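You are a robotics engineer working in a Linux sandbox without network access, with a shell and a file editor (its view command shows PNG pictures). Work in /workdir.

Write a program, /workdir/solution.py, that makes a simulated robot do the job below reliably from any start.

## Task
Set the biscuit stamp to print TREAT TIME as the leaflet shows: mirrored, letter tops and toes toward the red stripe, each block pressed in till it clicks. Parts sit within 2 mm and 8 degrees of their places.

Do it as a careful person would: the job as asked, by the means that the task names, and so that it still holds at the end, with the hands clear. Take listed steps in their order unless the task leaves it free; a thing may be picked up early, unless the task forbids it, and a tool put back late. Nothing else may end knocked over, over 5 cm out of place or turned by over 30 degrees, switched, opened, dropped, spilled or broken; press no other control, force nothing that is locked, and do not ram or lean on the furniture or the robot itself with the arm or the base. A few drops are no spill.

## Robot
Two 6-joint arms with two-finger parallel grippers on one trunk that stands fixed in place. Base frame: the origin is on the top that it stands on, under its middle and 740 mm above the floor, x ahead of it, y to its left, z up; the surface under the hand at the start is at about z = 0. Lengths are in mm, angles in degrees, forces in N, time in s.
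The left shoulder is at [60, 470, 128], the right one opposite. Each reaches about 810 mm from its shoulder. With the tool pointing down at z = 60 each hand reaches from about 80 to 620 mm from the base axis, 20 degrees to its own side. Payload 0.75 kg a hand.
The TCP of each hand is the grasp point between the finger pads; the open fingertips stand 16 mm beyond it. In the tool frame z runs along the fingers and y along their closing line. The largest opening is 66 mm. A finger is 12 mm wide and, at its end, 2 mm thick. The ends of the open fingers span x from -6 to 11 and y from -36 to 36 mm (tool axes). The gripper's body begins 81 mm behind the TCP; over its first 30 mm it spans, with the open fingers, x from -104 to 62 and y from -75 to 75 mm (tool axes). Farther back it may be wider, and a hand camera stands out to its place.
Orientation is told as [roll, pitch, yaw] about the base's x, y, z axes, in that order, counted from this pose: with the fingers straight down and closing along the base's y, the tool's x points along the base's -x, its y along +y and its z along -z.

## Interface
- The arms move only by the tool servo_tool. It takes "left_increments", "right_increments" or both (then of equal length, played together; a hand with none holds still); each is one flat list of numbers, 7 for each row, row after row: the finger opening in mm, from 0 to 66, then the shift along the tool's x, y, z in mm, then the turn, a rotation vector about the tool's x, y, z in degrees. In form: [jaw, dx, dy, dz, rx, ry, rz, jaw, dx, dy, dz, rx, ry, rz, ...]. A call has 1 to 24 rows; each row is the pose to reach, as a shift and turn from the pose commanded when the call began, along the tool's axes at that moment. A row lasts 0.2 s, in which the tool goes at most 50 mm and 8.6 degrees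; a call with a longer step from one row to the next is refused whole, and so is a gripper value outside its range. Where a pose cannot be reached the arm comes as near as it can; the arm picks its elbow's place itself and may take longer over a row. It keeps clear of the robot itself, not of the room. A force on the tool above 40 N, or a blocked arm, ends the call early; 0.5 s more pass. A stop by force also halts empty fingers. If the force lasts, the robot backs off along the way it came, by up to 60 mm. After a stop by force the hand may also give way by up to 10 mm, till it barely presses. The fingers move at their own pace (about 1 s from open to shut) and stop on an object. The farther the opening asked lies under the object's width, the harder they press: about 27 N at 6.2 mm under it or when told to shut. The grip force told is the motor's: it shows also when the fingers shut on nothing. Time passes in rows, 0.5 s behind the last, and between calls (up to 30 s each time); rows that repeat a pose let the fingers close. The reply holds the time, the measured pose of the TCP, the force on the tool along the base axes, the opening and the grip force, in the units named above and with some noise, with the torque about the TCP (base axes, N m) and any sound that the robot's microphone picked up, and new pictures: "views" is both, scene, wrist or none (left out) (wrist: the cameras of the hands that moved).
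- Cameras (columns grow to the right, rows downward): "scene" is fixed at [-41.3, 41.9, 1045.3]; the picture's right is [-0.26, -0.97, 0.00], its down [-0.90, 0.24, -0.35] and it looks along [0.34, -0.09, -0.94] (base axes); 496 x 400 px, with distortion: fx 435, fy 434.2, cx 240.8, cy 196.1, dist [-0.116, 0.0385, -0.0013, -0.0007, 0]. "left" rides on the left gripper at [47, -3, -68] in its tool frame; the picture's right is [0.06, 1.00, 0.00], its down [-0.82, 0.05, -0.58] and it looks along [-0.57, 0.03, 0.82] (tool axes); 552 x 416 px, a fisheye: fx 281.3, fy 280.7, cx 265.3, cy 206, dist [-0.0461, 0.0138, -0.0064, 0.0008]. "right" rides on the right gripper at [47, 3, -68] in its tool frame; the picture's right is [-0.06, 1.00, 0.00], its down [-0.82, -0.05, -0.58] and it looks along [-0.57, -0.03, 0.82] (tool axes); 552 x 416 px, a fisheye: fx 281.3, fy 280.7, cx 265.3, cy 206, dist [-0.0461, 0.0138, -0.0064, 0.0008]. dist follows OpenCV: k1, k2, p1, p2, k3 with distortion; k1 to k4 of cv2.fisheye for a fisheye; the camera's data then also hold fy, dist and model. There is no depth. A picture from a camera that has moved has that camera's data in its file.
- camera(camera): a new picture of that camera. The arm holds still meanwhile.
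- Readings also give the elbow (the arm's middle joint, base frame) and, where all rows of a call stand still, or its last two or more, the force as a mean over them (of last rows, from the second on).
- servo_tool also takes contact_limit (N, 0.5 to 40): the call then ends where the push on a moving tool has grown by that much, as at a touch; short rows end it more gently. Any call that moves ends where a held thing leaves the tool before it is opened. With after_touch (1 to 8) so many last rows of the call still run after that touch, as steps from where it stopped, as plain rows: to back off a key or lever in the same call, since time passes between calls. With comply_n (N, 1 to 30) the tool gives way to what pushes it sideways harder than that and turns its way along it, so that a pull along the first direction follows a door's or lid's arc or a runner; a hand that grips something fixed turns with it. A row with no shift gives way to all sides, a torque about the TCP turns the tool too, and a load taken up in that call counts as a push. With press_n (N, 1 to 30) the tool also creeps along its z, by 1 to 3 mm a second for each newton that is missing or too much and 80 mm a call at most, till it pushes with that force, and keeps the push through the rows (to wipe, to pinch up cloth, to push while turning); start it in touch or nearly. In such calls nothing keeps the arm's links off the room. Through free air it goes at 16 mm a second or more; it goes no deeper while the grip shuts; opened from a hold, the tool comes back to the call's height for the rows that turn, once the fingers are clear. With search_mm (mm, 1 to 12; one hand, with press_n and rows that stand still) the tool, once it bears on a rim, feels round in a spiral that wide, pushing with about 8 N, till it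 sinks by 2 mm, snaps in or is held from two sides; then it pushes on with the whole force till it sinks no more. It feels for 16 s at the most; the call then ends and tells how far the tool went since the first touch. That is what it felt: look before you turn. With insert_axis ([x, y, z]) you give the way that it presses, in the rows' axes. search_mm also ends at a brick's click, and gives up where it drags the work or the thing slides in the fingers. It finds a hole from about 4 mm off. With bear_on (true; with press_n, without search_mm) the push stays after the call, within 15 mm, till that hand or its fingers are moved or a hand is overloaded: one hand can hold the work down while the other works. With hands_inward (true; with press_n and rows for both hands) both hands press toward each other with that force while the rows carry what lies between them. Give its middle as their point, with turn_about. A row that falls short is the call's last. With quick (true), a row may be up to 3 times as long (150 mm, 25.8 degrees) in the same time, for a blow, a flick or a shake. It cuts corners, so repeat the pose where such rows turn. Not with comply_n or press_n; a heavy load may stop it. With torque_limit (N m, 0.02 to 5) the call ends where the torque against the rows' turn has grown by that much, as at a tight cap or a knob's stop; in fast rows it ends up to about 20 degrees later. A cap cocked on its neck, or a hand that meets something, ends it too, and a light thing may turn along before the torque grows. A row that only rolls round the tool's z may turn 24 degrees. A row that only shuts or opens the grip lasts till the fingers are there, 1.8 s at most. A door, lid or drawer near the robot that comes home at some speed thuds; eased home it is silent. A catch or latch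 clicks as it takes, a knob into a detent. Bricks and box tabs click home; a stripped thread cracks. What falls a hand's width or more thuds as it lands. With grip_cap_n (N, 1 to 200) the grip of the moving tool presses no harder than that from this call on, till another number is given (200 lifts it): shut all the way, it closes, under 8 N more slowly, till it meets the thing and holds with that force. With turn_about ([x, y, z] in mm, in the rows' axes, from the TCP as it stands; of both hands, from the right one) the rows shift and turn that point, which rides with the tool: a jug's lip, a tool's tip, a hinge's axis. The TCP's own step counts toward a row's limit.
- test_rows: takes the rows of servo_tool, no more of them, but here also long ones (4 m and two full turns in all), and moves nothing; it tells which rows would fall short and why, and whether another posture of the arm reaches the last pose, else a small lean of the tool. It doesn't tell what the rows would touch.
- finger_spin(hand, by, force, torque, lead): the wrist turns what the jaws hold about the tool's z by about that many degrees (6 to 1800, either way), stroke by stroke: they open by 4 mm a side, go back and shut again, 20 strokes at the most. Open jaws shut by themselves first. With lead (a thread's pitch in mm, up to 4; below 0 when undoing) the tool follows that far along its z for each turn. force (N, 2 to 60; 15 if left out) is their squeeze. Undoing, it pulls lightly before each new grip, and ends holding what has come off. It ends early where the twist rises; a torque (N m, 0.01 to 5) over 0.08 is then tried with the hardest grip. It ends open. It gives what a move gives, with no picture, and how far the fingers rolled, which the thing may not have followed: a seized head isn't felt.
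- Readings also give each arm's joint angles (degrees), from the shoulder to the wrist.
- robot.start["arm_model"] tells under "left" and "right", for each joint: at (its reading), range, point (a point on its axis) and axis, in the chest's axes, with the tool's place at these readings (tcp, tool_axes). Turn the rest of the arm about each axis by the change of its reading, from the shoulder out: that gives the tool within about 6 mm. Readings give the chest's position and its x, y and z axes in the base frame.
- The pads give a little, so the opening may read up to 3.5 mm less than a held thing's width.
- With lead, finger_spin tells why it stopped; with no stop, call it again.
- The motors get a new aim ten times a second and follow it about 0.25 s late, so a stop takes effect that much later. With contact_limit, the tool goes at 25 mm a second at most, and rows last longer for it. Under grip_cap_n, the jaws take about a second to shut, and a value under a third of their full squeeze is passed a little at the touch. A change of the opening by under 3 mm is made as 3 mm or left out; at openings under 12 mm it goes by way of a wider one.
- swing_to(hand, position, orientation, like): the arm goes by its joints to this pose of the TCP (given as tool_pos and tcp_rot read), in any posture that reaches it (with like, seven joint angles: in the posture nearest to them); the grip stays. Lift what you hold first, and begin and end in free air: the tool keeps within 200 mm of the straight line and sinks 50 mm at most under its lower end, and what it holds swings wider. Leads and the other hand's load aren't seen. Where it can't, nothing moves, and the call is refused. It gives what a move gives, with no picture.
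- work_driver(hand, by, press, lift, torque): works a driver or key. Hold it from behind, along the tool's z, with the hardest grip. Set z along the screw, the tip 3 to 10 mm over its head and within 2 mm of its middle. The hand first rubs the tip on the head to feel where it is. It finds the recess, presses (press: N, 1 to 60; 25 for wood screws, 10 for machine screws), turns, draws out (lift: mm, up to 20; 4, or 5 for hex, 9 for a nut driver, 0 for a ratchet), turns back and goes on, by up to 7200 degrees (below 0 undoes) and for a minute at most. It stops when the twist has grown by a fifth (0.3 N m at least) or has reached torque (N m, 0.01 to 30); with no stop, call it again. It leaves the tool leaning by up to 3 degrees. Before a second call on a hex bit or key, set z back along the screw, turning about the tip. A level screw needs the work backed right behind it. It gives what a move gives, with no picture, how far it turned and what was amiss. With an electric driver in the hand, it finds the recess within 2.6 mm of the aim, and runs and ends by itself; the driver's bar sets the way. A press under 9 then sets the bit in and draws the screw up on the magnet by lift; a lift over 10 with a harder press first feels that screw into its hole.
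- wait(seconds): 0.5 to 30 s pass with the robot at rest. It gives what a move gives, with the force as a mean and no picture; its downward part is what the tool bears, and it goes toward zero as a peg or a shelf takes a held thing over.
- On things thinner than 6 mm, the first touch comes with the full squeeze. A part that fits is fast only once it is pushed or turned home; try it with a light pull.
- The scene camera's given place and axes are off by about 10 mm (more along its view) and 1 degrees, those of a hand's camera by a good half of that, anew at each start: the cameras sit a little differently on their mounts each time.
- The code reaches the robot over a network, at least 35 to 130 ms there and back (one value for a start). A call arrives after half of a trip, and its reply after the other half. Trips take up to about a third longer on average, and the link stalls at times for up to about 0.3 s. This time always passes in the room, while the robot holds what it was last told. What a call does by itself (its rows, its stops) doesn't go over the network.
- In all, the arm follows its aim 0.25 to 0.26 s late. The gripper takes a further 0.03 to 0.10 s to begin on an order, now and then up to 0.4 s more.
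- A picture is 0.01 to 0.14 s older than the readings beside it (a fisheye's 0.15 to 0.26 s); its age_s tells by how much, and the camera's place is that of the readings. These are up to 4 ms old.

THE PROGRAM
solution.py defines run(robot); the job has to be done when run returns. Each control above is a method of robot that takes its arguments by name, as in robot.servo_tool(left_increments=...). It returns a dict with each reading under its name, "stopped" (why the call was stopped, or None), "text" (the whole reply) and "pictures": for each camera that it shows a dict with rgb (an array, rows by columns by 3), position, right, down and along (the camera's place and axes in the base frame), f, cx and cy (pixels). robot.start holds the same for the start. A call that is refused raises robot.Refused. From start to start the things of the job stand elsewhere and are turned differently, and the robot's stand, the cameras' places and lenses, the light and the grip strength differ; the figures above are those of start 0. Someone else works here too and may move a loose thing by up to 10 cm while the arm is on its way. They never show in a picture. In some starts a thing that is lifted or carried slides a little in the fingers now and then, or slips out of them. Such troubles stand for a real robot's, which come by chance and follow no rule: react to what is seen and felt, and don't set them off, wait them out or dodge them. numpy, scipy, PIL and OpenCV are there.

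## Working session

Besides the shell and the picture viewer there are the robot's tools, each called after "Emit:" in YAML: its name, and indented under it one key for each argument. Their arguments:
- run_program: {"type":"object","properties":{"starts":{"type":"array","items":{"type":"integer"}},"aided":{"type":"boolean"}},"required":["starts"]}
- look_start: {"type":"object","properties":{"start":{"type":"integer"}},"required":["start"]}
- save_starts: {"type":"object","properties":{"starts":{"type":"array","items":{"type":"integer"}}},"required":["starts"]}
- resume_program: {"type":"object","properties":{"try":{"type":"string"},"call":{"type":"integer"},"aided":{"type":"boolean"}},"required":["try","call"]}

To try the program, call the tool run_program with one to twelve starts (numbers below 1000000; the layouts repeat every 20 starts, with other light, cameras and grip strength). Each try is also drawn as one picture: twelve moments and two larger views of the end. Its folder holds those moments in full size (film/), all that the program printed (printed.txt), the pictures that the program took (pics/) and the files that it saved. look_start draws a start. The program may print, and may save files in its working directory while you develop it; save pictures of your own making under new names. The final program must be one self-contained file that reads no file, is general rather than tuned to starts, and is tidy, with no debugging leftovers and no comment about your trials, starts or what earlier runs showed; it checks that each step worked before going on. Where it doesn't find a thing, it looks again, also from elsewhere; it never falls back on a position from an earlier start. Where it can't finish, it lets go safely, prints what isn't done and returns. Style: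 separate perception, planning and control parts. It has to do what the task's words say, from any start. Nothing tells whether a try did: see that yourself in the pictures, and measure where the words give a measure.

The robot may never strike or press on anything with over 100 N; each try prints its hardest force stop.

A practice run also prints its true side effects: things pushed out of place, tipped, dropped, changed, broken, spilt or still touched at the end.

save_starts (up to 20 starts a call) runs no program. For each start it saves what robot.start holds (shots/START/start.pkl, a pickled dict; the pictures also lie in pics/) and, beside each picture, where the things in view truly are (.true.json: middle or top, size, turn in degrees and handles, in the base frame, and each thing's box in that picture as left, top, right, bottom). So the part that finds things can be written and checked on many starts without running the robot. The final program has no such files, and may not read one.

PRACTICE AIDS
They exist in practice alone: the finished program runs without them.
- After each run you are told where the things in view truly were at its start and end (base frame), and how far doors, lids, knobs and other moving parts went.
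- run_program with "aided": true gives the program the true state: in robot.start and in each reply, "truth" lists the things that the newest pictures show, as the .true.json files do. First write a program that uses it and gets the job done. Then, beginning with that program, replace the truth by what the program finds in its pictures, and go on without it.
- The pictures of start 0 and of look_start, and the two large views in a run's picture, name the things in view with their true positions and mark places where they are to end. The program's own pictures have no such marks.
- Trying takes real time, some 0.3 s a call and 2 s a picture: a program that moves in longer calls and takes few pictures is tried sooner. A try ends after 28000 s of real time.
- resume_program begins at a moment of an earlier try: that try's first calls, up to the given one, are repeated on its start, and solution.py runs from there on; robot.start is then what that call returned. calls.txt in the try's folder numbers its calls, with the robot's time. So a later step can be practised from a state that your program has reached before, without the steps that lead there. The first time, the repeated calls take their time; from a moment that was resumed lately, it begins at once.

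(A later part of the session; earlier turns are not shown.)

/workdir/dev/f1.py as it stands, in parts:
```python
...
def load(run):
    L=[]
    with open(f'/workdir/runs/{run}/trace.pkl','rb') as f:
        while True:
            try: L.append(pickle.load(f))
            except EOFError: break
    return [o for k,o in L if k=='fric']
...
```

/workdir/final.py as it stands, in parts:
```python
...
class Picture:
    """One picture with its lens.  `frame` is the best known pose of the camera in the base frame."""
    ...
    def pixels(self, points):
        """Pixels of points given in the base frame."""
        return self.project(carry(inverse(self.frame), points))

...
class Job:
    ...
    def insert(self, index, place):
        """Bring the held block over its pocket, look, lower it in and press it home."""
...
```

```bash
cd /workdir; cat src/l_job.py
```

```text
# =============================================================================
# The job
# =============================================================================

# Views of the bar for the calibration, for the right arm: offset from its middle, yaw and lean.
CALIBRATION_VIEWS = (((0, -40, 170), 0, 0), ((0, -40, 120), 45, 0), ((0, -40, 100), 90, 0), ((0, -100, 90), 90, 0),
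                     ((-20, -90, 150), -30, 0), ((-20, -60, 140), -80, 0), ((-60, -100, 110), 0, -20),
                     ((20, -60, 130), 0, 30))
OVERVIEWS = ((200, 20), (300, 120), (170, 170))                          # where a hand looks over the table
MAX_STEPS, MAX_TROUBLES, MAX_SEARCHES, MAX_PINCHES = 400, 40, 10, 10     # in the whole job
MAX_ATTEMPTS, MAX_PLACINGS, MAX_DIPS = 14, 8, 9                          # for one block
PUSHES = (14, 22, 30, 38, 46)                                            # N
IN_POCKET, ON_RIM, ON_HEADS = 3.3, 5.0, 14.0                             # what a block's height over its seat tells


class Job:
    """The state of the work, and its steps.  A step that doesn't work out raises Trouble."""

    def __init__(self, robot):
        self.robot = robot
        self.arms = [Arm(robot, hand) for hand in ("left", "right")]
        self.world = World([arm.kinematics.shoulder for arm in self.arms])
        self.unparked = list(self.arms)
        self.grasp = self.held = None
        self.clicked, self.unpressed = set(), set()
        self.searches, self.pinches, self.click_force = 0, 0, PUSHES[1]
        self.bar_clear, self.bar_refound = True, False

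    # ---- getting about ----

    def travel(self, arm, posture, jaw):
        """Take an arm to a posture along a clear way, if need be through its rest; its jaws stay shut on a block."""
        hold, jaw = (self.grasp.hold, 0) if self.grasp and self.grasp.arm is arm else (None, jaw)
        for _ in range(3):
            paths = (route(self.world, arm.kinematics, arm.true_joints, goal, max(jaw, arm.opening), hold)
                     for goal in (posture, arm.rest))
            path = next((path for path in paths if path is not None), None)
            if path is None:
                raise Trouble(f"there is no clear way for the {arm.hand} arm")
            if not arm.follow(path, jaw):
                raise Trouble(f"the {arm.hand} arm was stopped on its way")
            if np.abs(arm.true_joints - posture).max() < 2.5:
                return
        raise Trouble(f"the {arm.hand} arm didn't arrive")

    def park(self, arm):
        if arm in self.unparked:
            self.travel(arm, arm.rest, OPEN)
            self.unparked.remove(arm)

    def go(self, arm, posture, jaw=OPEN):
        """Travel, once the other arm is out of the way."""
        for other in self.arms:
            if other is not arm:
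                self.park(other)
        self.unparked = [arm]
        self.travel(arm, posture, jaw)

    # ---- looking ----

    def scene_picture(self):
        for arm in self.arms:
            self.park(arm)
        return Picture(self.robot.camera(camera="scene")["pictures"]["scene"])

    def find_bar(self):
        """Find the bar from afar, then calibrate both arms on close views of it."""
        for picture in itertools.chain([Picture(self.robot.start["pictures"]["scene"])], self.overviews()):
            fit = search_bar(picture)
            trace("search", fit.frame[:2, 3], heading(fit.frame[:3, 0]), fit.support, fit.rating)
            if fit.rating > 150:
                self.world.bar = self.world.board = fit.frame
                if all(self.calibrate_arm(arm) for arm in self.arms):
                    return
        raise Trouble("the stamp bar wasn't found")

    def overviews(self):
        """New pictures of the table: the scene camera's, then the hands' from high up."""
        yield self.scene_picture()
        for (x, y), arm in itertools.product(OVERVIEWS, self.arms):
            self.go(arm, arm.kinematics.posture(tool_pose((x, y * arm.side, 230), 0)))
            yield arm.look()

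    def find_bar_again(self):
        """Look at the whole bar from above: where it was, else where the scene camera has it."""
        world = self.world
        from_afar = (fit.frame for fit in map(search_bar, self.overviews()) if fit.rating > 100)
        for place in itertools.chain([world.bar], from_afar):
            for arm, posture in itertools.islice(viewpoints(world, self.arms, place[:3, 3], 80, FROM_ABOVE), 1):
                self.go(arm, posture)
                picture = arm.look()
                fit = fit_bar(picture, inverse(picture.frame) @ place, world.filled, self.load_in(picture, arm), 60)
                trace("bar", picture, fit, world.bar)
                if fit.rating > 80:
                    bar = picture.frame @ fit.frame
                    world.bar = level_pose(*bar[:2, 3], heading(bar[:3, 0]))
                    return
        raise Trouble("the stamp bar wasn't found again")

    def views_of_bar(self):
        """A picture of each part of the bar from above, with the bar's pose in it."""
        world = self.world
        for x in (-72, 0, 72):
            views = viewpoints(world, self.arms, carry(world.bar, x * X), 40, FROM_ABOVE)
            for arm, posture in itertools.islice(views, 1):
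                self.go(arm, posture)
                picture = arm.look()
                bar = self.look_at_bar(arm, picture)
                if bar is None:
                    self.find_bar_again()
                else:
                    yield picture, inverse(picture.frame) @ bar

    def load_in(self, picture, arm):
        """The pose, in the camera's frame, of the block that this arm holds, if any."""
        return inverse(picture.frame) @ picture.tool @ self.grasp.hold if self.grasp and self.grasp.arm is arm else None

    def calibrate_arm(self, arm):
        world, calibration, pictures = self.world, arm.calibration, []
        calibration.views = []
        for offset, yaw, lean in CALIBRATION_VIEWS:
            position = world.bar[:3, 3] * [1, 1, 0] + np.array(offset) * [1, -arm.side, 1]
            posture = arm.kinematics.posture(tool_pose(position, -arm.side * yaw, lean))
            if arm.kinematics.room(posture) < 3 or world.clearance(arm.kinematics, posture, OPEN)[0] < 12:
                continue
            self.go(arm, posture)
            if not pictures:
                calibration.seen_mount = find_mounts([arm.look()], arm.opening, arm.told_mount)[0]
            picture = arm.look()
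            pictures.append(picture)
            fit = fit_bar(picture, inverse(picture.frame) @ world.bar, rough=25 if calibration.views else 70, free=True)
            trace("calview", arm.hand, untwist(inverse(world.bar) @ picture.frame @ fit.frame), fit.support, fit.count)
            if fit.support > 0.76:
                calibration.add(picture.joints, fit)
                world.bar = world.board = calibrate([other.calibration for other in self.arms], world.bar)
        if len(calibration.views) < 4:
            return False
        calibration.seen_mount = min(find_mounts(pictures, arm.opening, arm.told_mount),
                                     key=lambda mount: calibration.misfit(mount, world.bar))
        trace("misfit", calibration.misfit(calibration.seen_mount, world.bar))
        world.bar = world.board = calibrate([other.calibration for other in self.arms], world.bar)
        trace("cal", arm.hand, calibration.values, world.bar[:3, 3], heading(world.bar[:3, 0]))
        return True

    def survey(self):
        """Look over the board and the table round it for blocks; each time from other places."""
        world, earlier, spread = self.world, self.searches, np.random.default_rng(self.searches)
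        self.searches, self.bar_clear = earlier + 1, not earlier
        for arm in sorted(self.arms, key=lambda arm: arm not in self.unparked):
            for x, y in ((-60, 90), (100, 90), (100, 270), (-60, 270)):
                offset = min(earlier, 3) * spread.uniform(-30, 30, 3) * [1, 1, 0]
                place = world.board[:3, 3] + [x, y * arm.side, -20] + offset
                for _, posture in itertools.islice(viewpoints(world, [arm], place, 140), 1):
                    self.go(arm, posture)
                    note_spots(world, arm.look(), 450)
        if earlier:
            note_spots(world, self.scene_picture(), 1400)

    def inspect(self, block):
        """Take a close look at a place where there may be a block; each time from another side."""
        world = self.world
        for arm, posture in viewpoints(world, self.arms, block.position):
            tool = arm.kinematics.forward(posture)
            if all(angle_between(tool, earlier) > 50 for earlier in block.views):
                block.views.append(tool)
                self.go(arm, posture)
                picture = arm.look()
                note_blocks(world, picture, 220)
                if block.sure or block.sighted is picture and len(block.views) < 4:
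                    return
                break
        if block in world.blocks:
            world.blocks.remove(block)
            missing = self.searches > 1 and world.counted < len(ROW)
            if missing and len(block.views) > 2 and world.inside_board(block.position) > -15:
                self.pinch(block.position * [1, 1, 0] + BOARD_TOP * Z)

    def look_at_load(self):
        """Measure how the block sits in the fingers, unless its glyph hasn't moved; returns the picture."""
        grasp, block = self.grasp, self.held
        picture = grasp.arm.look()
        if grasp.arm.opening < 10:
            raise Trouble("a block slipped out of the fingers")

        def mark():
            return find_mark(picture, self.load_in(picture, grasp.arm), block.glyph, 2.5, picture.beyond_lens)

        now = mark()
        trace("mark", now, grasp.mark)
        if grasp.dipped or now is None or grasp.mark is None or np.linalg.norm(now - grasp.mark) > 1.0:
            fit = fit_held(picture, grasp.hold, block.glyph)
            trace("held", picture, fit, grasp.hold)
            if fit.support > (0.55 if rest_of(picture.tool @ fit.frame) == "upright" else 0.78):
                grasp.hold = fit.frame
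        block.frame = picture.tool @ grasp.hold
        note_glyph(picture, block, picture.beyond_lens)
        grasp.hold = inverse(picture.tool) @ block.frame
        grasp.mark = mark()
        return picture

    def look_at_bar(self, arm, picture):
        """The bar's pose as a close picture has it; None if it doesn't show where it was."""
        world = self.world
        fit = fit_bar(picture, inverse(picture.frame) @ world.bar, world.filled, self.load_in(picture, arm))
        trace("bar", picture, fit, world.bar)
        bar = picture.frame @ fit.frame
        change = untwist(inverse(world.bar) @ bar) * [1, 1, 0, 0, 0, 1]
        if fit.rating < 25 or np.linalg.norm(change[:2]) > 5 or abs(change[5]) > 2:
            return None
        world.bar = world.bar @ twist(0.4 * change)
        return bar

    # ---- handling ----

    def pick(self, block, grasp):
        """Look at the block from just above, and take it if the plan still holds."""
        world, arm = self.world, grasp.arm
        planned = grasp.tool(block.frame)
        block.attempts += 1
        block.carries += not grasp.direct
        block.tried.append(grasp.hold)
        self.go(arm, arm.kinematics.posture(shifted(planned, HOVER * Z)), grasp.opening)
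        picture = arm.look()
        confirm_block(picture, block)
        note_blocks(world, picture, 170)
        grasp = block.sure and block in world.blocks and renew_grasp(world, block, grasp, planned)
        if not grasp:
            return
        target = grasp.tool(block.frame)
        if arm.line(shifted(target, 18 * Z), 8):
            arm.settle(shifted(target, 18 * Z), (grasp.opening - grasp.width) / 4.5, 3)
        if not arm.line(target, 8):
            raise Trouble("the fingers met something on their way down")
        arm.settle(target, 1.2, 3)
        trace("at", arm, target)
        if distance(arm.tool, target) > 4:
            block.doubt()
            raise Trouble("the fingers didn't get round the block")
        arm.grip(0)
        trace("at", arm, target)
        if abs(arm.opening - grasp.width + 1.2) > 2.8:
            block.doubt()
            arm.grip(grasp.opening)
            raise Trouble("the fingers didn't close on the block")
        grasp.hold = shifted(grasp.hold, ((inverse(arm.tool) @ block.frame)[:3, 3] - grasp.hold[:3, 3]) * [1, 0, 1])
        world.blocks.remove(block)
        self.grasp, self.held = grasp, block
        if not arm.lift():
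            raise Trouble("the block couldn't be lifted")

    def pinch(self, position):
        """Take a block that lies in no known way, on the bar or askew, so that it can be laid down anew."""
        self.pinches += 1
        plan = self.pinches <= MAX_PINCHES and plan_pinch(self.world, self.arms, position)
        if not plan:
            raise Trouble("a block lies where it can't be taken")
        arm, target = plan
        trace("PINCH", arm.hand, position, target[:3, 3])
        self.go(arm, arm.kinematics.posture(shifted(target, HOVER * Z)), PINCH)
        arm.settle(shifted(target, HOVER * Z), 1.5, 3)
        if not arm.line(target, 6):
            raise Trouble("the fingers met something on their way down")
        arm.settle(target, 1.2, 3)
        arm.grip(0)
        trace("at", arm, target)
        if arm.opening < 10:
            arm.grip(PINCH)
            raise Trouble("the fingers didn't close on the block")
        self.grasp, self.held = Grasp(arm, pose(FINGER_END), arm.opening, 0), Block(arm.tool)
        self.grasp.tries = MAX_PLACINGS
        if not arm.lift():
            raise Trouble("the block couldn't be lifted")

    def put_away(self):
        """Put the held block into its pocket if it can go there, else set it down."""
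        grasp, block = self.grasp, self.held
        grasp.tries += 1
        if grasp.tries > MAX_PLACINGS:
            if grasp.tries <= MAX_PLACINGS + 2:
                self.carry_off()
            self.lay_down()
            return
        self.look_at_load()
        pocket = block.glyph and grasp.tries <= 3 and not grasp.dipped and plan_pocket(self.world, grasp, block.glyph)
        if pocket:
            self.insert(*pocket)
        else:
            self.set_down()

    def set_down(self):
        world, grasp, block, arm = self.world, self.grasp, self.held, self.grasp.arm
        plan = plan_set_down(world, self.arms, grasp, block, arm.tool)
        if plan is None:
            raise Trouble("there is no place to set a block down")
        trace("setdown", plan)
        hold = grasp.hold
        self.go(arm, arm.kinematics.posture(shifted(plan.tool, HOVER * Z)))
        picture = self.look_at_load()
        cover_block(picture, picture.hidden, inverse(picture.frame) @ block.frame, 6)
        note_blocks(world, picture, 170)
        target = shifted(plan.tool, (lowest_point(plan.tool @ hold) - lowest_point(plan.tool @ grasp.hold)) * Z)
        if tilt(target @ grasp.hold) > tilt(target @ hold) + 4 or not has_room(world, grasp, target, None)[0] \
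                or any(distance(other.frame, plan.frame) < 35 for other in world.blocks):
            return
        if not (arm.line(shifted(target, 10 * Z), 8) and arm.line(target, 5, touching=True)) \
                or arm.tool[2, 3] > target[2, 3] + 4.5 or distance(arm.tool, target) > 12:
            world.blocks.append(Block(plan.frame))
            raise Trouble("the block met something on its way down")
        trace("at", arm, target)
        resting = levelled(arm.tool @ grasp.hold)
        block.frame = pose(np.r_[resting[:2, 3], plan.frame[2, 3]], resting[:3, :3])
        world.blocks.append(block)
        self.let_go()

    def carry_off(self):
        """Bring the held block over a free place, if there is one."""
        arm, tool = self.grasp.arm, plan_lay_down(self.world, self.grasp)
        if tool is not None:
            self.go(arm, arm.kinematics.posture(tool))

    def lay_down(self):
        """Lower the held block straight down till it bears on something, and let go."""
        arm = self.grasp.arm
        for _ in range(60):
            goal = shifted(arm.tool, -5 * Z)
            if (goal @ self.grasp.hold)[2, 3] < 0 or not arm.line(goal, 5, touching=True) \
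                    or arm.tool[2, 3] > goal[2, 3] + 3:
                break
        trace("laid", arm.tool[:3, 3], arm.force)
        self.world.blocks.append(Block(pose((arm.tool @ self.grasp.hold)[:3, 3])))
        self.let_go()

    def let_go(self):
        arm, opening = self.grasp.arm, self.grasp.opening
        self.grasp = self.held = None
        arm.grip(opening)
        if not arm.lift():
            raise Trouble("the hand couldn't be drawn back")

    def insert(self, index, place):
        """Bring the held block over its pocket, look, lower it in and press it home."""
        world, grasp, block, arm = self.world, self.grasp, self.held, self.grasp.arm
        self.go(arm, arm.kinematics.posture(shifted(grasp.tool(world.bar @ place), ABOVE_SEAT * Z)))
        hold = grasp.hold
        bar = self.look_at_bar(arm, self.look_at_load())
        if bar is None and not self.bar_refound:
            self.find_bar_again()
            self.bar_refound = True
            return
        bar, self.bar_refound = world.bar if bar is None else bar, False
        if block.glyph != ROW[index] or block.readings < 2 or angle_between(hold, grasp.hold) > 10 \
                or not plan_pocket(world, grasp, block.glyph):
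            return
        target = grasp.tool(pose((bar @ place)[:3, 3], turn(heading(bar[:3, 0]) * Z) @ place[:3, :3]))
        grasp.dipped = True     # a touch may turn the block in the fingers
        neighbours = [side * bar[:3, 0] for side in (-1, 1) if index + side in world.filled]
        height = self.lower_into_pocket(arm, target, neighbours)
        if self.press_in(arm, PUSHES[-1] if height < IN_POCKET else self.click_force):
            self.clicked.add(index)
        elif height < IN_POCKET and self.holds_in_pocket(place):
            self.unpressed.add(index)
        else:
            raise Trouble("the block didn't click into its pocket")
        world.filled.add(index)
        self.let_go()
        self.check_seat(arm, index)

    @staticmethod
    def lower_into_pocket(arm, target, neighbours):
        """Pass the neighbours' heads, then the pocket's rim; returns the block's height over its seat.

        A block that stops on either is lifted and aimed anew.
        """
        search, arm.clicked = PocketSearch(target), False
        arm.settle(shifted(target, 27 * Z), 1.0, 3)
        past_heads = not neighbours
        for _ in range(MAX_DIPS):
            if past_heads:
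                arm.dip(shifted(search.best(), 7 * Z), 3, 8)
            else:
                arm.dip(shifted(search.best(), 15 * Z - 0.8 * sum(neighbours)), 3.5, 5.5)
            trace("dip", arm, target)
            height = arm.tool[2, 3] - target[2, 3]
            if height < ON_RIM or height < ON_HEADS and arm.clicked and not arm.popped:
                return height
            if arm.popped or height > 20:
                break
            if past_heads or height > ON_HEADS:
                search.missed(arm.tool, (1.2, 9.0) if height > ON_HEADS else (0.8, 0.8))
            past_heads = height <= ON_HEADS
        raise Trouble("the block didn't go into its pocket")

    def press_in(self, arm, most):
        """Push harder and harder until it clicks; returns whether it did."""
        for force in PUSHES:
            if arm.clicked or arm.popped or force > most:
                break
            free = arm.push(force)
            trace("pushed", force, arm.force, arm.tool[:3, 3], arm.clicked)
            if arm.clicked:
                self.click_force = max(self.click_force, force)
            if not free:
                break
        arm.relax()
        return arm.clicked

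    def holds_in_pocket(self, place):
        """Whether the picture has the held block upright and deep in its pocket."""
        grasp = self.grasp
        bar = self.look_at_bar(grasp.arm, self.look_at_load())
        off = untwist(inverse((self.world.bar if bar is None else bar) @ place) @ self.held.frame)
        return grasp.mark is not None and np.linalg.norm(off[:2]) < 2.5 and off[2] < 4.5 and np.linalg.norm(off[3:]) < 6

    def check_seat(self, arm, index):
        """See from above that the right block stands in a pocket; returns the bar's pose, unless it is empty."""
        world, picture = self.world, arm.look()
        bar = self.look_at_bar(arm, picture)
        bar = world.bar if bar is None else bar
        found = read_glyph(picture, inverse(picture.frame) @ bar @ seat(index), play=2.0)
        trace("seat", picture, bar @ seat(index), index, found, index not in self.unpressed)
        if found is None and index in self.unpressed:
            world.filled.remove(index)
            self.unpressed.remove(index)
            self.clicked.discard(index)
            raise Trouble("a block isn't in its pocket")
        if found not in (None, (ROW[index], False)):
            self.clicked.discard(index)
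        return bar

    def press_home(self, index):
        """Press with the shut fingers on a block that may not be fast."""
        arm, tool = plan_press(self.world, self.arms, index)
        self.go(arm, arm.kinematics.posture(shifted(self.world.bar @ tool, 15 * Z)), 40)
        top = self.check_seat(arm, index) @ tool
        arm.grip(0)
        arm.line(shifted(top, 5 * Z), 5)
        arm.settle(shifted(top, 5 * Z), 0.8, 3)
        arm.clicked = False
        arm.line(top, 5, touching=True)
        if self.press_in(arm, self.click_force + 8 if index in self.clicked else PUSHES[-1]):
            self.clicked.add(index)
        self.unpressed.remove(index)
        arm.lift()

    def recover(self):
        """After trouble: get the hand up, and note a block that it has lost."""
        self.bar_clear = False
        for arm in self.unparked:
            if arm.tool[2, 3] < 150 and arm.kinematics.room(arm.kinematics.posture(shifted(arm.tool, HOVER * Z))) > 0:
                arm.lift()
        if self.grasp:
            arm = self.grasp.arm
            lost = Block(pose(np.r_[(arm.tool @ self.grasp.hold)[:2, 3], 22]))
            arm.grip(0)
            if arm.opening < 10:
                self.world.blocks.append(lost)
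                self.grasp = self.held = None

    # ---- the whole ----

    def clear_bar(self):
        """See that no block has fallen onto the bar; take it off if one has."""
        for picture, bar in self.views_of_bar() if self.pinches < MAX_PINCHES else []:
            stray = find_stray(picture, bar, self.world.filled)
            trace("stray", stray)
            if stray is not None:
                self.pinch(carry(picture.frame @ bar, stray))
                return
        self.bar_clear = True

    def proofread(self):
        """Read the whole row once more."""
        for (picture, bar), index in itertools.product(self.views_of_bar(), range(len(ROW))):
            found = read_glyph(picture, bar @ seat(index), play=2.0)
            trace("proof", index, found)
            if found not in (None, (ROW[index], False)):
                self.clicked.discard(index)

    def step(self):
        """Do the next thing; returns False when there is nothing left to do or to try."""
        world = self.world
        if any(arm.popped for arm in self.arms):
            self.unpressed |= world.filled
            for arm in self.arms:
                arm.popped = False
        doubtful = [block for block in world.blocks if not block.sure]
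        if self.held:
            self.put_away()
        elif self.unpressed:
            self.press_home(min(self.unpressed))
        elif len(world.filled) == len(ROW):
            self.proofread()
            return False
        elif not self.bar_clear:
            self.clear_bar()
        elif doubtful:
            here = self.unparked[0].tool if self.unparked else world.bar
            self.inspect(min(doubtful, key=lambda block: distance(block.frame, here)))
        elif plan := plan_grasp(world, self.arms, [block for block in world.blocks if block.attempts < MAX_ATTEMPTS]):
            trace("plan", *plan)
            self.pick(*plan)
        elif self.searches < MAX_SEARCHES:
            self.survey()
        else:
            return False
        return True

    def work(self):
        troubles = recovered = 0
        for _ in range(MAX_STEPS):
            trace("state", self)
            try:
                if recovered < troubles:
                    recovered = troubles
                    self.recover()
                if troubles > MAX_TROUBLES or not self.step():
                    return
            except Trouble as trouble:
                trace("TROUBLE", trouble)
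                print(f"Trying again: {trouble}.")
                troubles += 1

    def finish(self):
        """Let go of what is still held, get both hands clear and tell what isn't done."""
        actions = [self.carry_off, self.lay_down] if self.held else []
        for action in actions + [functools.partial(self.park, arm) for arm in self.arms]:
            try:
                action()
            except Trouble as trouble:
                print(f"While clearing up: {trouble}.")
        done = self.clicked - self.unpressed
        left = [f"{index + 1} ({glyph})" for index, glyph in enumerate(ROW) if index not in done]
        if left:
            print(f"Not done: the right block hasn't clicked into pocket {', '.join(left)}.")
        else:
            print("The stamp is set.")


def run(robot):
    job = Job(robot)
    trace("start", robot.start)
    try:
        job.find_bar()
        job.work()
    except (Trouble, robot.Refused) as trouble:
        print(f"Giving up: {trouble}.")
    finally:
        job.finish()
```

```bash
cd /workdir; ls runs/030_start306/pics | grep png | awk 'NR%1==0' | tr '\n' ' ' | tail -c 3500; ls runs/030_start306/film
```

```text
6_right.png 1188_right.png 118_left.png 1190_right.png 1192_right.png 1194_right.png 1196_right.png 1198_right.png 1200_right.png 1202_right.png 1205_left.png 1207_left.png 1209_left.png 1211_left.png 1213_scene.png 1215_left.png 1217_left.png 1220_right.png 1223_left.png 1225_left.png 1227_left.png 122_right.png 1230_left.png 1232_left.png 1234_left.png 1237_left.png 1239_left.png 1242_left.png 1244_left.png 1248_right.png 1250_right.png 1252_right.png 1254_right.png 128_right.png 130_right.png 137_right.png 143_right.png 145_right.png 159_right.png 162_right.png 167_right.png 169_right.png 176_right.png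 181_right.png 184_right.png 202_right.png 205_left.png 211_left.png 213_left.png 219_left.png 225_left.png 227_left.png 242_left.png 247_right.png 252_right.png 255_right.png 262_right.png 267_right.png 270_right.png 285_right.png 289_left.png 296_left.png 298_left.png 304_left.png 310_left.png 312_left.png 328_left.png 332_right.png 337_right.png 339_right.png 349_left.png 354_left.png 356_left.png 371_left.png 374_left.png 380_left.png 383_left.png 390_left.png 395_left.png 397_left.png 414_left.png 417_left.png 422_left.png 424_left.png 425_left.png 427_left.png 436_right.png 442_right.png 444_right.png 454_left.png 459_left.png 461_left.png 477_left.png 479_left.png 486_left.png 488_left.png 494_left.png 499_left.png 501_left.png 507_left.png 513_left.png 515_left.png 534_left.png 538_right.png 544_right.png 546_right.png 552_right.png 557_right.png 559_right.png 565_right.png 571_right.png 573_right.png 585_right.png 588_left.png 593_left.png 595_left.png 603_left.png 608_left.png 610_left.png 616_left.png 621_left.png 623_left.png 648_left.png 650_left.png 652_left.png 654_left.png 656_left.png 659_right.png 661_right.png 663_right.png 665_right.png 667_scene.png 669_left.png 671_left.png 674_right.png 676_right.png 678_right.png 681_left.png 683_left.png 685_left.png 687_left.png 689_left.png 692_left.png 697_left.png 699_left.png 706_left.png 708_left.png 712_right.png 714_right.png 716_right.png 718_right.png 720_right.png 723_right.png 725_right.png 728_left.png 730_left.png 732_left.png 734_left.png 736_scene.png 738_left.png 740_left.png 743_right.png 746_left.png 748_left.png 750_left.png 755_right.png 759_left.png 761_left.png 765_left.png 767_left.png 775_left.png 777_left.png 781_right.png 783_right.png 785_right.png 787_right.png 789_right.png 791_right.png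 794_right.png 796_right.png 799_left.png 801_left.png 803_left.png 805_left.png 807_scene.png 809_left.png 811_left.png 814_right.png 817_left.png 819_left.png 821_left.png 823_left.png 826_left.png 828_left.png 831_left.png 833_left.png 840_left.png 843_left.png 847_right.png 849_right.png 851_right.png 853_right.png 855_right.png 857_right.png 859_right.png 862_left.png 864_left.png 866_left.png 868_left.png 870_scene.png 872_left.png 874_left.png 877_right.png 880_left.png 882_left.png 884_left.png 886_left.png 889_left.png 891_left.png 894_left.png 898_left.png 900_left.png 908_left.png 910_left.png 914_right.png 916_right.png 918_right.png 920_right.png 922_right.png 924_right.png 926_right.png 929_left.png 931_left.png 933_left.png 935_left.png 937_scene.png 939_left.png 941_left.png 944_right.png 947_left.png 949_left.png 951_left.png 953_left.png 956_left.png 958_left.png 960_left.png 963_left.png 965_left.png 974_left.png 976_left.png 981_right.png 983_right.png 985_right.png 987_right.png 989_right.png 991_right.png 993_right.png 996_left.png 998_left.png 00_0s.png
01_77s.png
02_129s.png
03_254s.png
04_488s.png
05_679s.png
06_932s.png
07_1146s.png
08_1444s.png
09_1857s.png
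10_2021s.png
11_2274s.png
```

```bash
cd /workdir; cat > dev/mont.py <<'EOF'
import sys,cv2,json,numpy as np,glob
run=sys.argv[1]; out=sys.argv[2]; P=np.array(eval(sys.argv[3]),float); names=sys.argv[4:]
sys.path.insert(0,'/workdir'); import final as S
ims=[]
for n in names:
    f=glob.glob(f'/workdir/runs/{run}/pics/{n}_*.png')[0]
    im=cv2.imread(f); d=json.load(open(f[:-4]+'.json'))
    d['rgb']=im[...,::-1]
    p=S.Picture(d); u=p.pixels(P)
    cv2.circle(im,tuple(int(x) for x in u),25,(0,255,0),1)
    cv2.putText(im,f"{f.split('/')[-1]} {np.round(d['position'])}",(2,14),0,.5,(0,255,255))
    ims.append(cv2.resize(im,(440,332)))
while len(ims)%4: ims.append(ims[0]*0)
cv2.imwrite(out,np.vstack([np.hstack(ims[i:i+4]) for i in range(0,len(ims),4)]))
EOF
python dev/mont.py 030_start306 /tmp/m.png "[121,343,21]" 648 650 652 654 656 669 671 681 683 685 687 689 692 697 699 706
```

```text
(no output)
```

View /tmp/m.png

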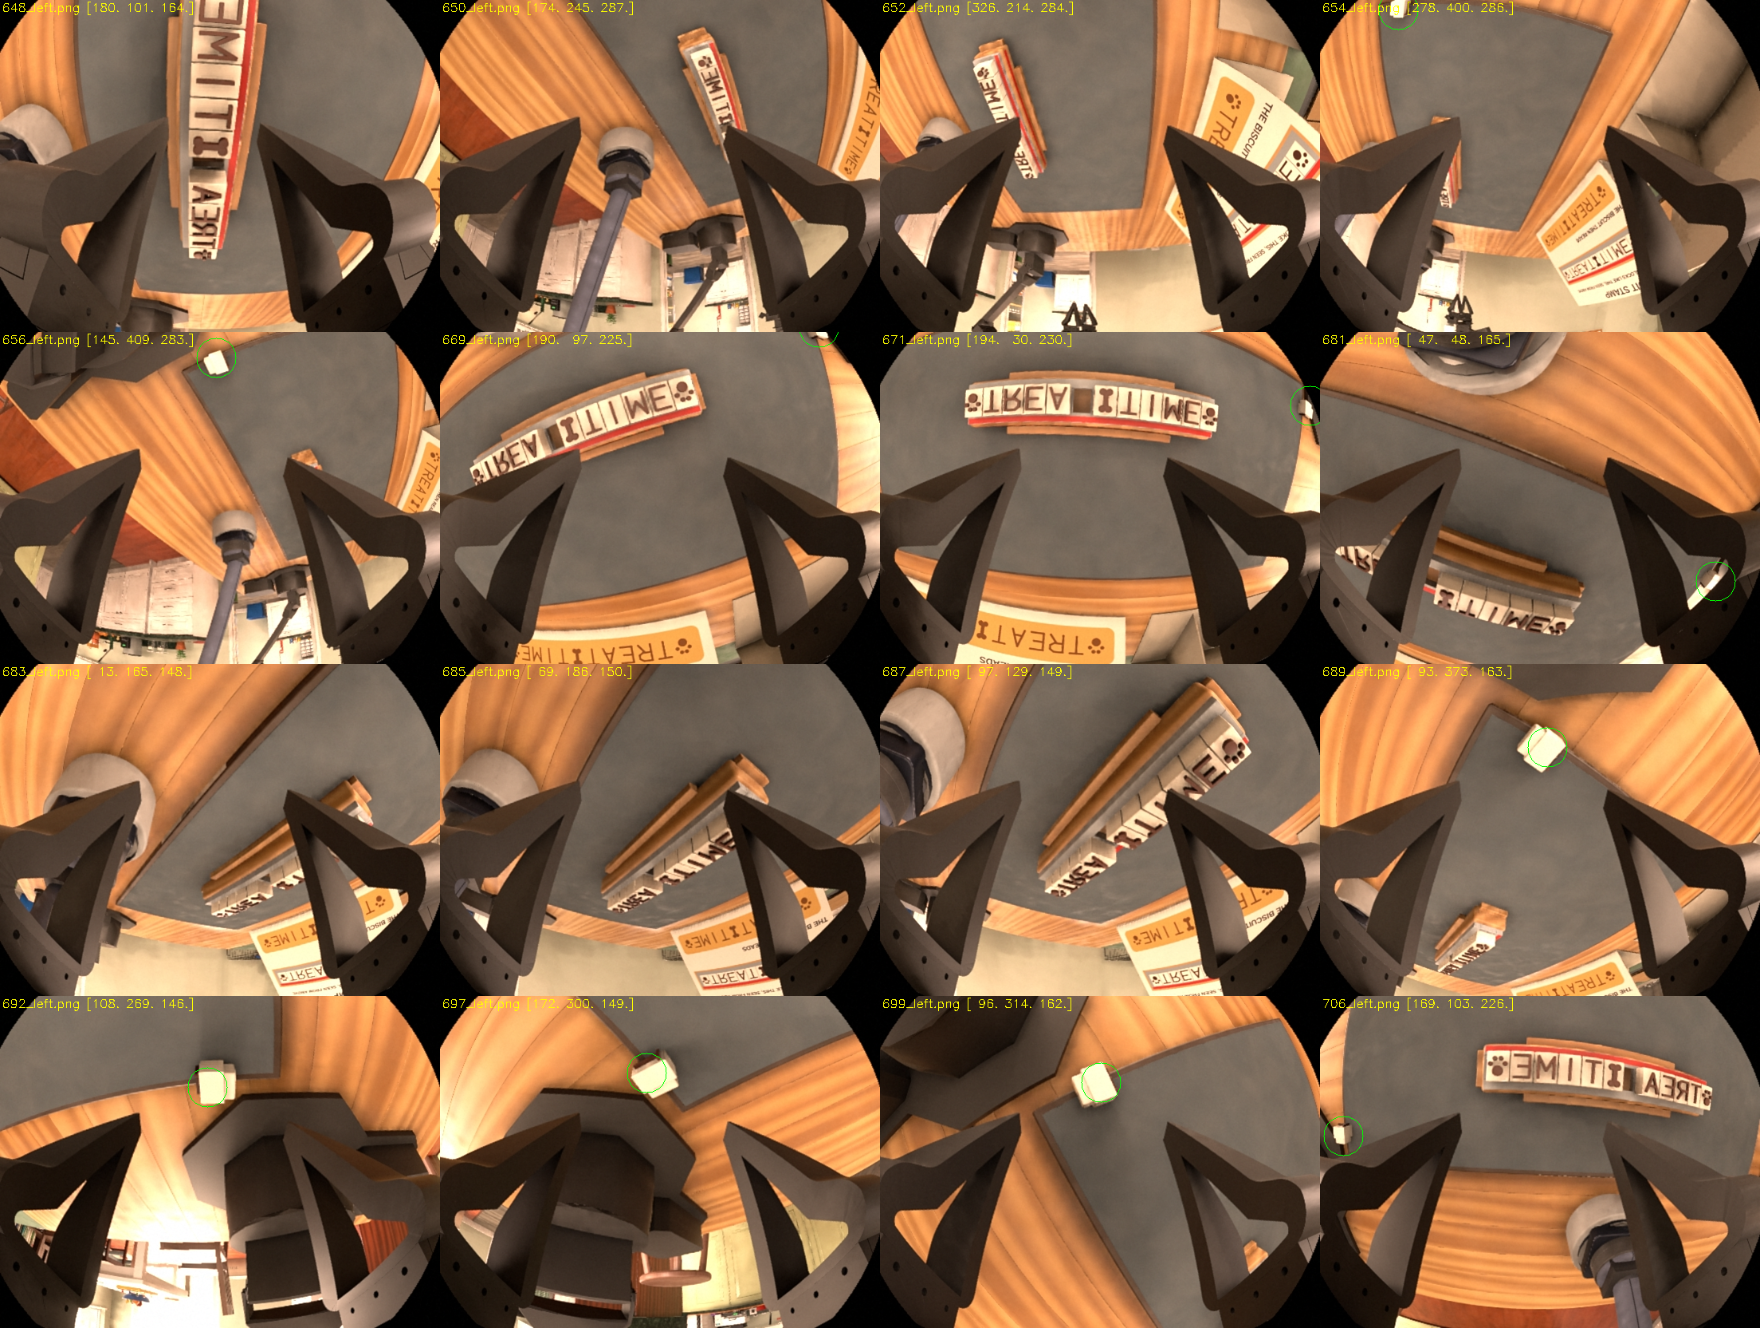

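```bash
cd /workdir; cat src/f_blocks.py; cat src/g_stock.py
```

```text
# ---- the blocks -------------------------------------------------------------

def hits_box(eye, through, box, beyond):
    """Whether rays from the eye through points meet a box, before those points or beyond them too."""
    rays = through - eye
    rays[np.abs(rays) < 1e-9] = 1e-9
    a, b = (box[0] - eye) / rays, (box[1] - eye) / rays
    enter, leave = np.minimum(a, b).max(1), np.maximum(a, b).min(1)
    return (enter < leave) & (beyond | (enter < 1))


class BlockEdges(Edges):
    """The edges of a block's head and foot, which are a little rounded."""

    def __init__(self, spacing):
        lines, faces, radii = [], [], []
        for (low, high), radius in ((HEAD, HEAD_ROUND), (FOOT, FOOT_ROUND)):
            middle, half = (low + high) / 2, (high - low) / 2 - radius
            for along, a, b in ((X, Y, Z), (Y, X, Z), (Z, X, Y)):
                for first, second in itertools.product((a, -a), (b, -b)):
                    if low is HEAD[0] or second[2] < 1:
                        centre, reach = middle + half * (first + second), (half - 0.7) * along
                        lines.append((centre - reach, centre + reach, first + second))
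                        faces.append((first, second))
                        radii.append(radius)
        super().__init__(lines, spacing)
        self.core, self.faces, self.radius = self.points, np.array(faces)[self.line], np.array(radii)[self.line, None]

    def seen_from(self, frame):
        """Set the points on the rounded edges for this view; returns which are outline and which creases."""
        eye = inverse(frame)[:3, 3]
        facing = ((eye - self.core)[:, None] * self.faces).sum(-1) > 0
        rim = facing[:, 0] != facing[:, 1]
        across = unit(np.cross(self.along, eye - self.core))
        across *= np.sign((across * self.outward).sum(1, keepdims=True))
        across = np.where(rim[:, None], across, unit(self.outward))
        self.points = self.core + self.radius * across
        outside = self.points + 0.8 * across
        outline = rim & ~np.any([hits_box(eye, outside, box, True) for box in (HEAD, FOOT, GLYPH)], 0)
        self.unhidden = facing.any(1) & ~np.any([hits_box(eye, outside, box, False) for box in (HEAD, FOOT)], 0)
        return outline, self.unhidden & ~rim


BLOCK_EDGES = BlockEdges(1.2)


def cover_block(picture, mask, frame, margin=0):
    for box in (HEAD, FOOT, GLYPH):
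        picture.cover(mask, carry(frame, box_corners(*box)), margin)


def pale_falls(gradient, colour):
    """A block is redder than the board and bluer than the wood."""
    level = colour.max(1, keepdims=True) + 25
    return np.maximum(-gradient[..., 0] / level[..., 0], -gradient[..., 2] / level[..., 2])


def fit_block(picture, frame, reaches, spread, hidden=None, mark=None):
    """Pose of a block in the camera's frame from its outline; reaches are in mm.

    A mark, the pixel of its face's middle, stands in for the edges that run close by the glyph.
    """
    def visible(frame):
        outline, _ = BLOCK_EDGES.seen_from(frame)
        if mark is not None:
            by_glyph = (GLYPH[0] - [1.5, 1, 0], GLYPH[1] + [1.5, 1, 0])
            outline &= ~hits_box(inverse(frame)[:3, 3], BLOCK_EDGES.points, by_glyph, False)
        return outline & picture.shows(picture.project(carry(frame, BLOCK_EDGES.points)), hidden)

    scale = picture.focal[0] / np.linalg.norm(frame[:3, 3])
    return fit_edges(picture, BLOCK_EDGES, frame, visible, pale_falls, 0.03, [max(1.2, scale * mm) for mm in reaches],
                     frame, spread, [] if mark is None else [(FACE_MIDDLE, mark)] * 5)


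def paleness(rgb):
    return np.log(np.minimum(rgb[..., 0], 1.25 * rgb[..., 2]) + 15)


def find_spots(picture, within):
    """Places of pale spots of a block's size that the camera sees from above, at most `within` from it."""
    cell, height, eye = 2.5, 22.0, picture.frame[:3, 3]
    xs, ys = (np.arange(max(low, middle - within), min(high, middle + within), cell)
              for middle, low, high in zip(eye, (-120, -680), (680, 680)))
    flat, shown = picture.flatten(inverse(picture.frame) @ pose(height * Z), xs, ys)
    pale = cv2.GaussianBlur(paleness(flat), (0, 0), 0.8)
    ground = cv2.morphologyEx(pale, cv2.MORPH_OPEN, cv2.getStructuringElement(cv2.MORPH_ELLIPSE, (19, 19)))
    rise = cv2.GaussianBlur((pale - ground) * shown, (0, 0), 2.2)
    rows, columns = np.nonzero((rise == cv2.dilate(rise, np.ones((13, 13), np.uint8))) & (rise > 0.3) & shown)
    spots = np.c_[xs[columns], ys[rows], np.full(len(rows), height)]
    reach = np.linalg.norm(spots - eye, axis=1)
    return spots[(reach < within) & (eye[2] - height > 0.4 * reach)]


# How a block can rest: its rotation at yaw 0, the height of its origin, and the yaws that look different.
RESTS = {"flat": (turn(-90 * Y), 8.5, 360), "on edge": (turn(90 * X), 12.0, 360),
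         "upright": (np.eye(3), 14.5, 180), "inverted": (turn(180 * X), 10.5, 180)}
COARSE_EDGES = BlockEdges(2.5)
RESTING_SPREAD = np.array([4.0, 4.0, 1.3, 1.0, 1.0, 8.0])


def rest_of(frame):
    """The name of the rest that is nearest to a pose."""
    axis = np.abs(frame[2, :3]).argmax()
    return ("flat", "on edge", "upright" if frame[2, 2] > 0 else "inverted")[axis]


def levelled(frame):
    """A block's pose with its tilt from the nearest rest taken out."""
    axis = np.abs(frame[2, :3]).argmax()
    up = frame[:3, axis] * np.sign(frame[2, axis])
    return pose(frame[:3, 3], turn(unit(np.cross(up, Z)) * np.degrees(np.arccos(min(up[2], 1.0)))) @ frame[:3, :3])


def fit_resting(picture, frame, reaches):
    """A block's pose in the base frame, held near its level and its rest; a face in view has to show a glyph."""
    spread = np.sqrt(np.kron(np.eye(2), frame[:3, :3].T ** 2) @ RESTING_SPREAD ** 2)
    fit = fit_block(picture, inverse(picture.frame) @ frame, reaches, spread)
    fit.rating = rate_block(picture, fit.frame) if fit.count else -1.0
    for score, *_ in rank_glyphs(picture, fit.frame)[:1] if fit.rating > 0 else []:
        fit.rating += np.clip(2 * (score - 0.8), -0.4, 0.25 * (rest_of(frame) == "upright"))
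    fit.frame = picture.frame @ fit.frame
    return fit


def rate_block(picture, frame, hidden=None):
    """How well a block at this pose (camera frame) explains the picture: near 1 if it does."""
    middle, scale = picture.project(frame[:3, 3]), picture.focal[0] / np.linalg.norm(frame[:3, 3])
    low, high = (np.clip(middle + way * 30 * scale, 0, picture.size).astype(int) for way in (-1, 1))
    window, eye = np.s_[low[1]:high[1], low[0]:high[0]], inverse(frame)[:3, 3]
    body, glyph, seams = np.zeros((3, *picture.hidden.shape), np.uint8)
    for mask, box in ((body, HEAD), (body, FOOT), (glyph, GLYPH)):
        picture.cover(mask, carry(frame, box_corners(*box)))
    outline, _ = BLOCK_EDGES.seen_from(frame)
    for line in np.unique(BLOCK_EDGES.line[BLOCK_EDGES.unhidden]):
        ends = BLOCK_EDGES.points[BLOCK_EDGES.unhidden & (BLOCK_EDGES.line == line)][[0, -1]]
        seam = np.rint(picture.project(carry(frame, ends))).astype(np.int32)
        cv2.polylines(seams, [seam], False, 1, int(1.5 * scale) + 2)
    if eye[2] < HEAD[0][2]:
        picture.cover(seams, carry(frame, box_corners(HEAD[0], HEAD[1] * [1, 1, -1])), 2)
    body, glyph, seams, colour = body[window], glyph[window], seams[window], picture.smooth[window]
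    shown = (picture.hidden if hidden is None else hidden)[window] == 0
    if eye[2] < HEAD[1][2]:
        glyph = glyph & ~body

    def grown(mask, pixels):
        return cv2.dilate(mask, np.ones((3, 3), np.uint8), iterations=int(pixels)) > 0

    inside = ~grown(1 - body | glyph, 2) & shown
    if inside.sum() < 20:
        return -1.0
    around, area = grown(body, 5 * scale) & ~grown(body, 1) & shown, body.sum()
    pale = paleness(colour)
    cream = np.median(colour[inside & (pale >= np.percentile(pale[inside], 60))], 0)
    tint = np.log((colour[..., 0] + 5) / (colour[..., 2] + 5) * (cream[2] + 5) / (cream[0] + 5))
    shade, red = pale - paleness(cream), np.clip((redness(colour) - redness(cream) - 0.17) / 0.1, 0, 1)
    creamy = (tint > -0.12) & (tint < 0.2 - 0.35 * shade)
    busy = np.hypot(*np.gradient(pale)) > 0.06
    marked = (glyph > 0) & shown
    faults = (1 - creamy[inside].mean(),
              2 * (around & creamy & (shade > -0.35)).sum() / area,
              3 * (busy & inside & (seams == 0)).sum() / area,
              2 * (red * (shade < -0.7))[(around | inside) & ~grown(glyph, 2)].sum() / area,
              max(0, marked.sum() - 4 * (shade[marked] < -0.6).sum()) / area)
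    pixels, normals = BLOCK_EDGES.in_picture(picture, frame, outline)
    weight = picture.shows(pixels, hidden) * np.linalg.norm(
        np.cross(unit(BLOCK_EDGES.points[outline] - eye), BLOCK_EDGES.along[outline]), axis=1)
    _, size = find_steps(picture, pixels, normals, 1.0, pale_falls)
    edges = (weight * np.minimum(size / 0.05, 1)).sum() / (weight.sum() + 1)
    rate_block.parts = (edges, *faults)
    return float(edges - sum(faults))


def shows_whole(picture, position):
    """Whether nothing hides a block at this place."""
    ring = np.array([turn(angle * Z) @ X for angle in range(0, 360, 30)]) * 15
    centre = carry(inverse(picture.frame), position)
    return bool(picture.shows(picture.project(np.vstack([centre, centre + ring]))).all())


def identify(picture, spot, levels):
    """The best fit of a resting block to the pale spot at this place."""
    camera = inverse(picture.frame)
    pixel = picture.pixels(spot)
    scale = picture.focal[0] / np.linalg.norm(carry(camera, spot))
    blurred = np.log(cv2.GaussianBlur(picture.rgb[..., ::2], (0, 0), 0.7 * scale) + 25)
    slopes = np.dstack([cv2.Sobel(blurred, cv2.CV_32F, *order, scale=scale / 8) for order in ((1, 0), (0, 1))])
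    shifts = scale * np.array(list(itertools.product(np.arange(-10, 10.1, 1.25), repeat=2)))
    guesses = []
    for level, (rotation, height, period) in itertools.product(levels, RESTS.values()):
        middle = picture.on_level(pixel, level + height)[0]
        scored = []
        for yaw in range(0, period, 10):
            frame = camera @ pose(middle, turn(yaw * Z) @ rotation)
            outline, crease = COARSE_EDGES.seen_from(frame)
            pixels, normals = COARSE_EDGES.in_picture(picture, frame, outline | crease)
            slope, outline = picture.sample(pixels + shifts[:, None], slopes), outline[outline | crease]
            rise = slope[..., :2] * normals[:, :1] + slope[..., 2:] * normals[:, 1:]
            fall = np.where(outline, np.maximum(0, -rise.min(-1)), np.abs(rise[..., 0]))
            scores = (fall / (fall + 0.08)) @ np.where(outline, 1, 0.6) / (outline.sum() + 0.3 * (~outline).sum())
            scored.append((scores.max(), yaw, pixel + shifts[scores.argmax()]))
        for before, (score, yaw, place), after in zip(scored[-1:] + scored, scored, scored[1:] + scored[:1]):
            if score >= max(before[0], after[0]):
                guesses.append((score, pose(picture.on_level(place, level + height)[0], turn(yaw * Z) @ rotation)))
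    guesses.sort(key=lambda guess: -guess[0])
    fits = [fit_resting(picture, frame, (1.5, 1.2, 0.8, 0.5)) for _, frame in guesses[:5 + 5 * len(levels)]]
    identify.fits = fits
    return max(fits, key=lambda fit: fit.rating)


def refit(picture, frame):
    """The best fit of a resting block near the pose that it is thought to have."""
    fits = []
    for shift in itertools.product((0, -4, 4), (0, -4, 4), (0,)):
        fits.append(fit_resting(picture, shifted(frame, shift), (3, 2, 1.2, 0.8, 0.5)))
        if fits[-1].rating > 0.88 and fits[-1].support > 0.75:
            break
    return max(fits, key=lambda fit: fit.rating)


def fit_held(picture, hold, glyph):
    """Pose, in the tool frame, of the block between the fingers; it may have slid or turned on the pads."""
    camera = inverse(picture.frame) @ picture.tool
    mark = find_mark(picture, camera @ hold, glyph, 8, picture.beyond_lens)

    def fit_from(start, reaches, spread):
        if mark is not None:
            face, ray = carry(camera @ start, FACE_MIDDLE), picture.rays(mark)[0]
            start = shifted(start, (ray * (ray @ face) - face) @ camera[:3, :3])
        spread = np.sqrt(np.kron(np.eye(2), start[:3, :3].T ** 2) @ np.array(spread) ** 2)
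        fit = fit_block(picture, camera @ start, reaches, spread, picture.beyond_lens, mark)
        fit.rating = rate_block(picture, fit.frame, picture.beyond_lens) + fit.support if fit.count else -1.0
        fit.frame = inverse(camera) @ fit.frame
        return fit

    best = fit_from(hold, (2, 1.5, 1, 0.5), (1.5, 1, 1.5, 0.5, 1.5, 0.5))
    if best.support < 0.8:
        for x, z, angle in itertools.product((-4, 0, 4) if mark is None else (0,), (-5, 0, 5), (-16, -8, 0, 8, 16)):
            start = pose(hold[:3, 3] + [x, 0, z], turn(angle * Y) @ hold[:3, :3])
            fit = fit_from(start, (2.5, 2, 1.2, 0.8, 0.5), (3, 1, 3, 0.5, 5, 0.5))
            if fit.rating > best.rating + 0.1:
                best = fit
    return best


# ---- keeping stock of the loose blocks ----------------------------------------

def note_glyph(picture, block, hidden=None):
    """Read a block's glyph, if the picture shows it."""
    found = read_glyph(picture, inverse(picture.frame) @ block.frame, hidden)
    trace("glyph", picture, block, found)
    if found:
        block.readings = block.readings + 1 if found == (block.glyph, False) else 1
        block.glyph, block.frame = found[0], block.frame @ HALF_TURN if found[1] else block.frame


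def confirm_block(picture, block):
    """Bring a block's pose up to date from a close picture, or doubt it if it isn't there."""
    fit = refit(picture, block.frame)
    trace("refit", picture, fit, block.frame)
    near = distance(fit.frame, block.frame) < 3.5 and angle_between(fit.frame, block.frame) < 4
    if fit.rating > 1 or fit.support > 0.65 and fit.rating > 0.6 or near and fit.support > 0.55 and fit.rating > 0.15:
        block.frame = levelled(fit.frame)
        note_glyph(picture, block)
    else:
        block.doubt()


def block_at(picture, blocks, spot):
    """The block, if any, that a pale spot in this picture belongs to."""
    eye = picture.frame[:3, 3]
    misses = [np.linalg.norm(np.cross(block.position - eye, unit(spot - eye))) for block in blocks]
    return blocks[int(np.argmin(misses))] if blocks and min(misses) < 20 else None


def loose_spots(world, picture, within):
    """Pale spots that aren't part of the bar, the leaflet or the robot."""
    camera = inverse(picture.frame) @ world.bar
    picture.cover(picture.hidden, carry(camera, box_corners(*BAR)), 1)
    for index in world.filled:
        picture.cover(picture.hidden, carry(camera @ seat(index), box_corners(*BLOCK)), 3)
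    spots = find_spots(picture, within)
    return [spot for spot in spots if world.in_work_area(spot) and world.distances(spot, blocks=[]) > 4]


def note_spots(world, picture, within):
    """Add the spots of a picture from afar as blocks that still need a close look."""
    for spot in loose_spots(world, picture, within):
        if block_at(picture, world.blocks, spot) is None:
            world.blocks.append(Block(pose(spot)))


def note_blocks(world, picture, within):
    """Identify what a close picture shows, apart from the blocks that are known already."""
    for spot in loose_spots(world, picture, within):
        known = block_at(picture, world.blocks, spot)
        if known and known.sure:
            continue
        fit = identify(picture, spot, world.levels(spot))
        trace("identify", picture, fit, spot)
        enough = 0.75 - 0.08 * max(0, len(known.views) - 1) if known else 0.75     # a crowded block never rates high
        if fit.rating > enough and shows_whole(picture, fit.frame[:3, 3]):
            block = known or Block(None)
            block.frame, block.sure = levelled(fit.frame), True
            note_glyph(picture, block)
            world.blocks = [other for other in world.blocks if other is not known
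                            and distance(other.frame, block.frame) > (15 if other.sure else 25)] + [block]
        elif known and (fit.rating > 0.3 or world.inside_board(spot) > -15 or not shows_whole(picture, spot)):
            known.frame, known.sighted = pose(spot), picture
        elif not known and fit.rating > 0.4:
            world.blocks.append(Block(pose(spot)))
```

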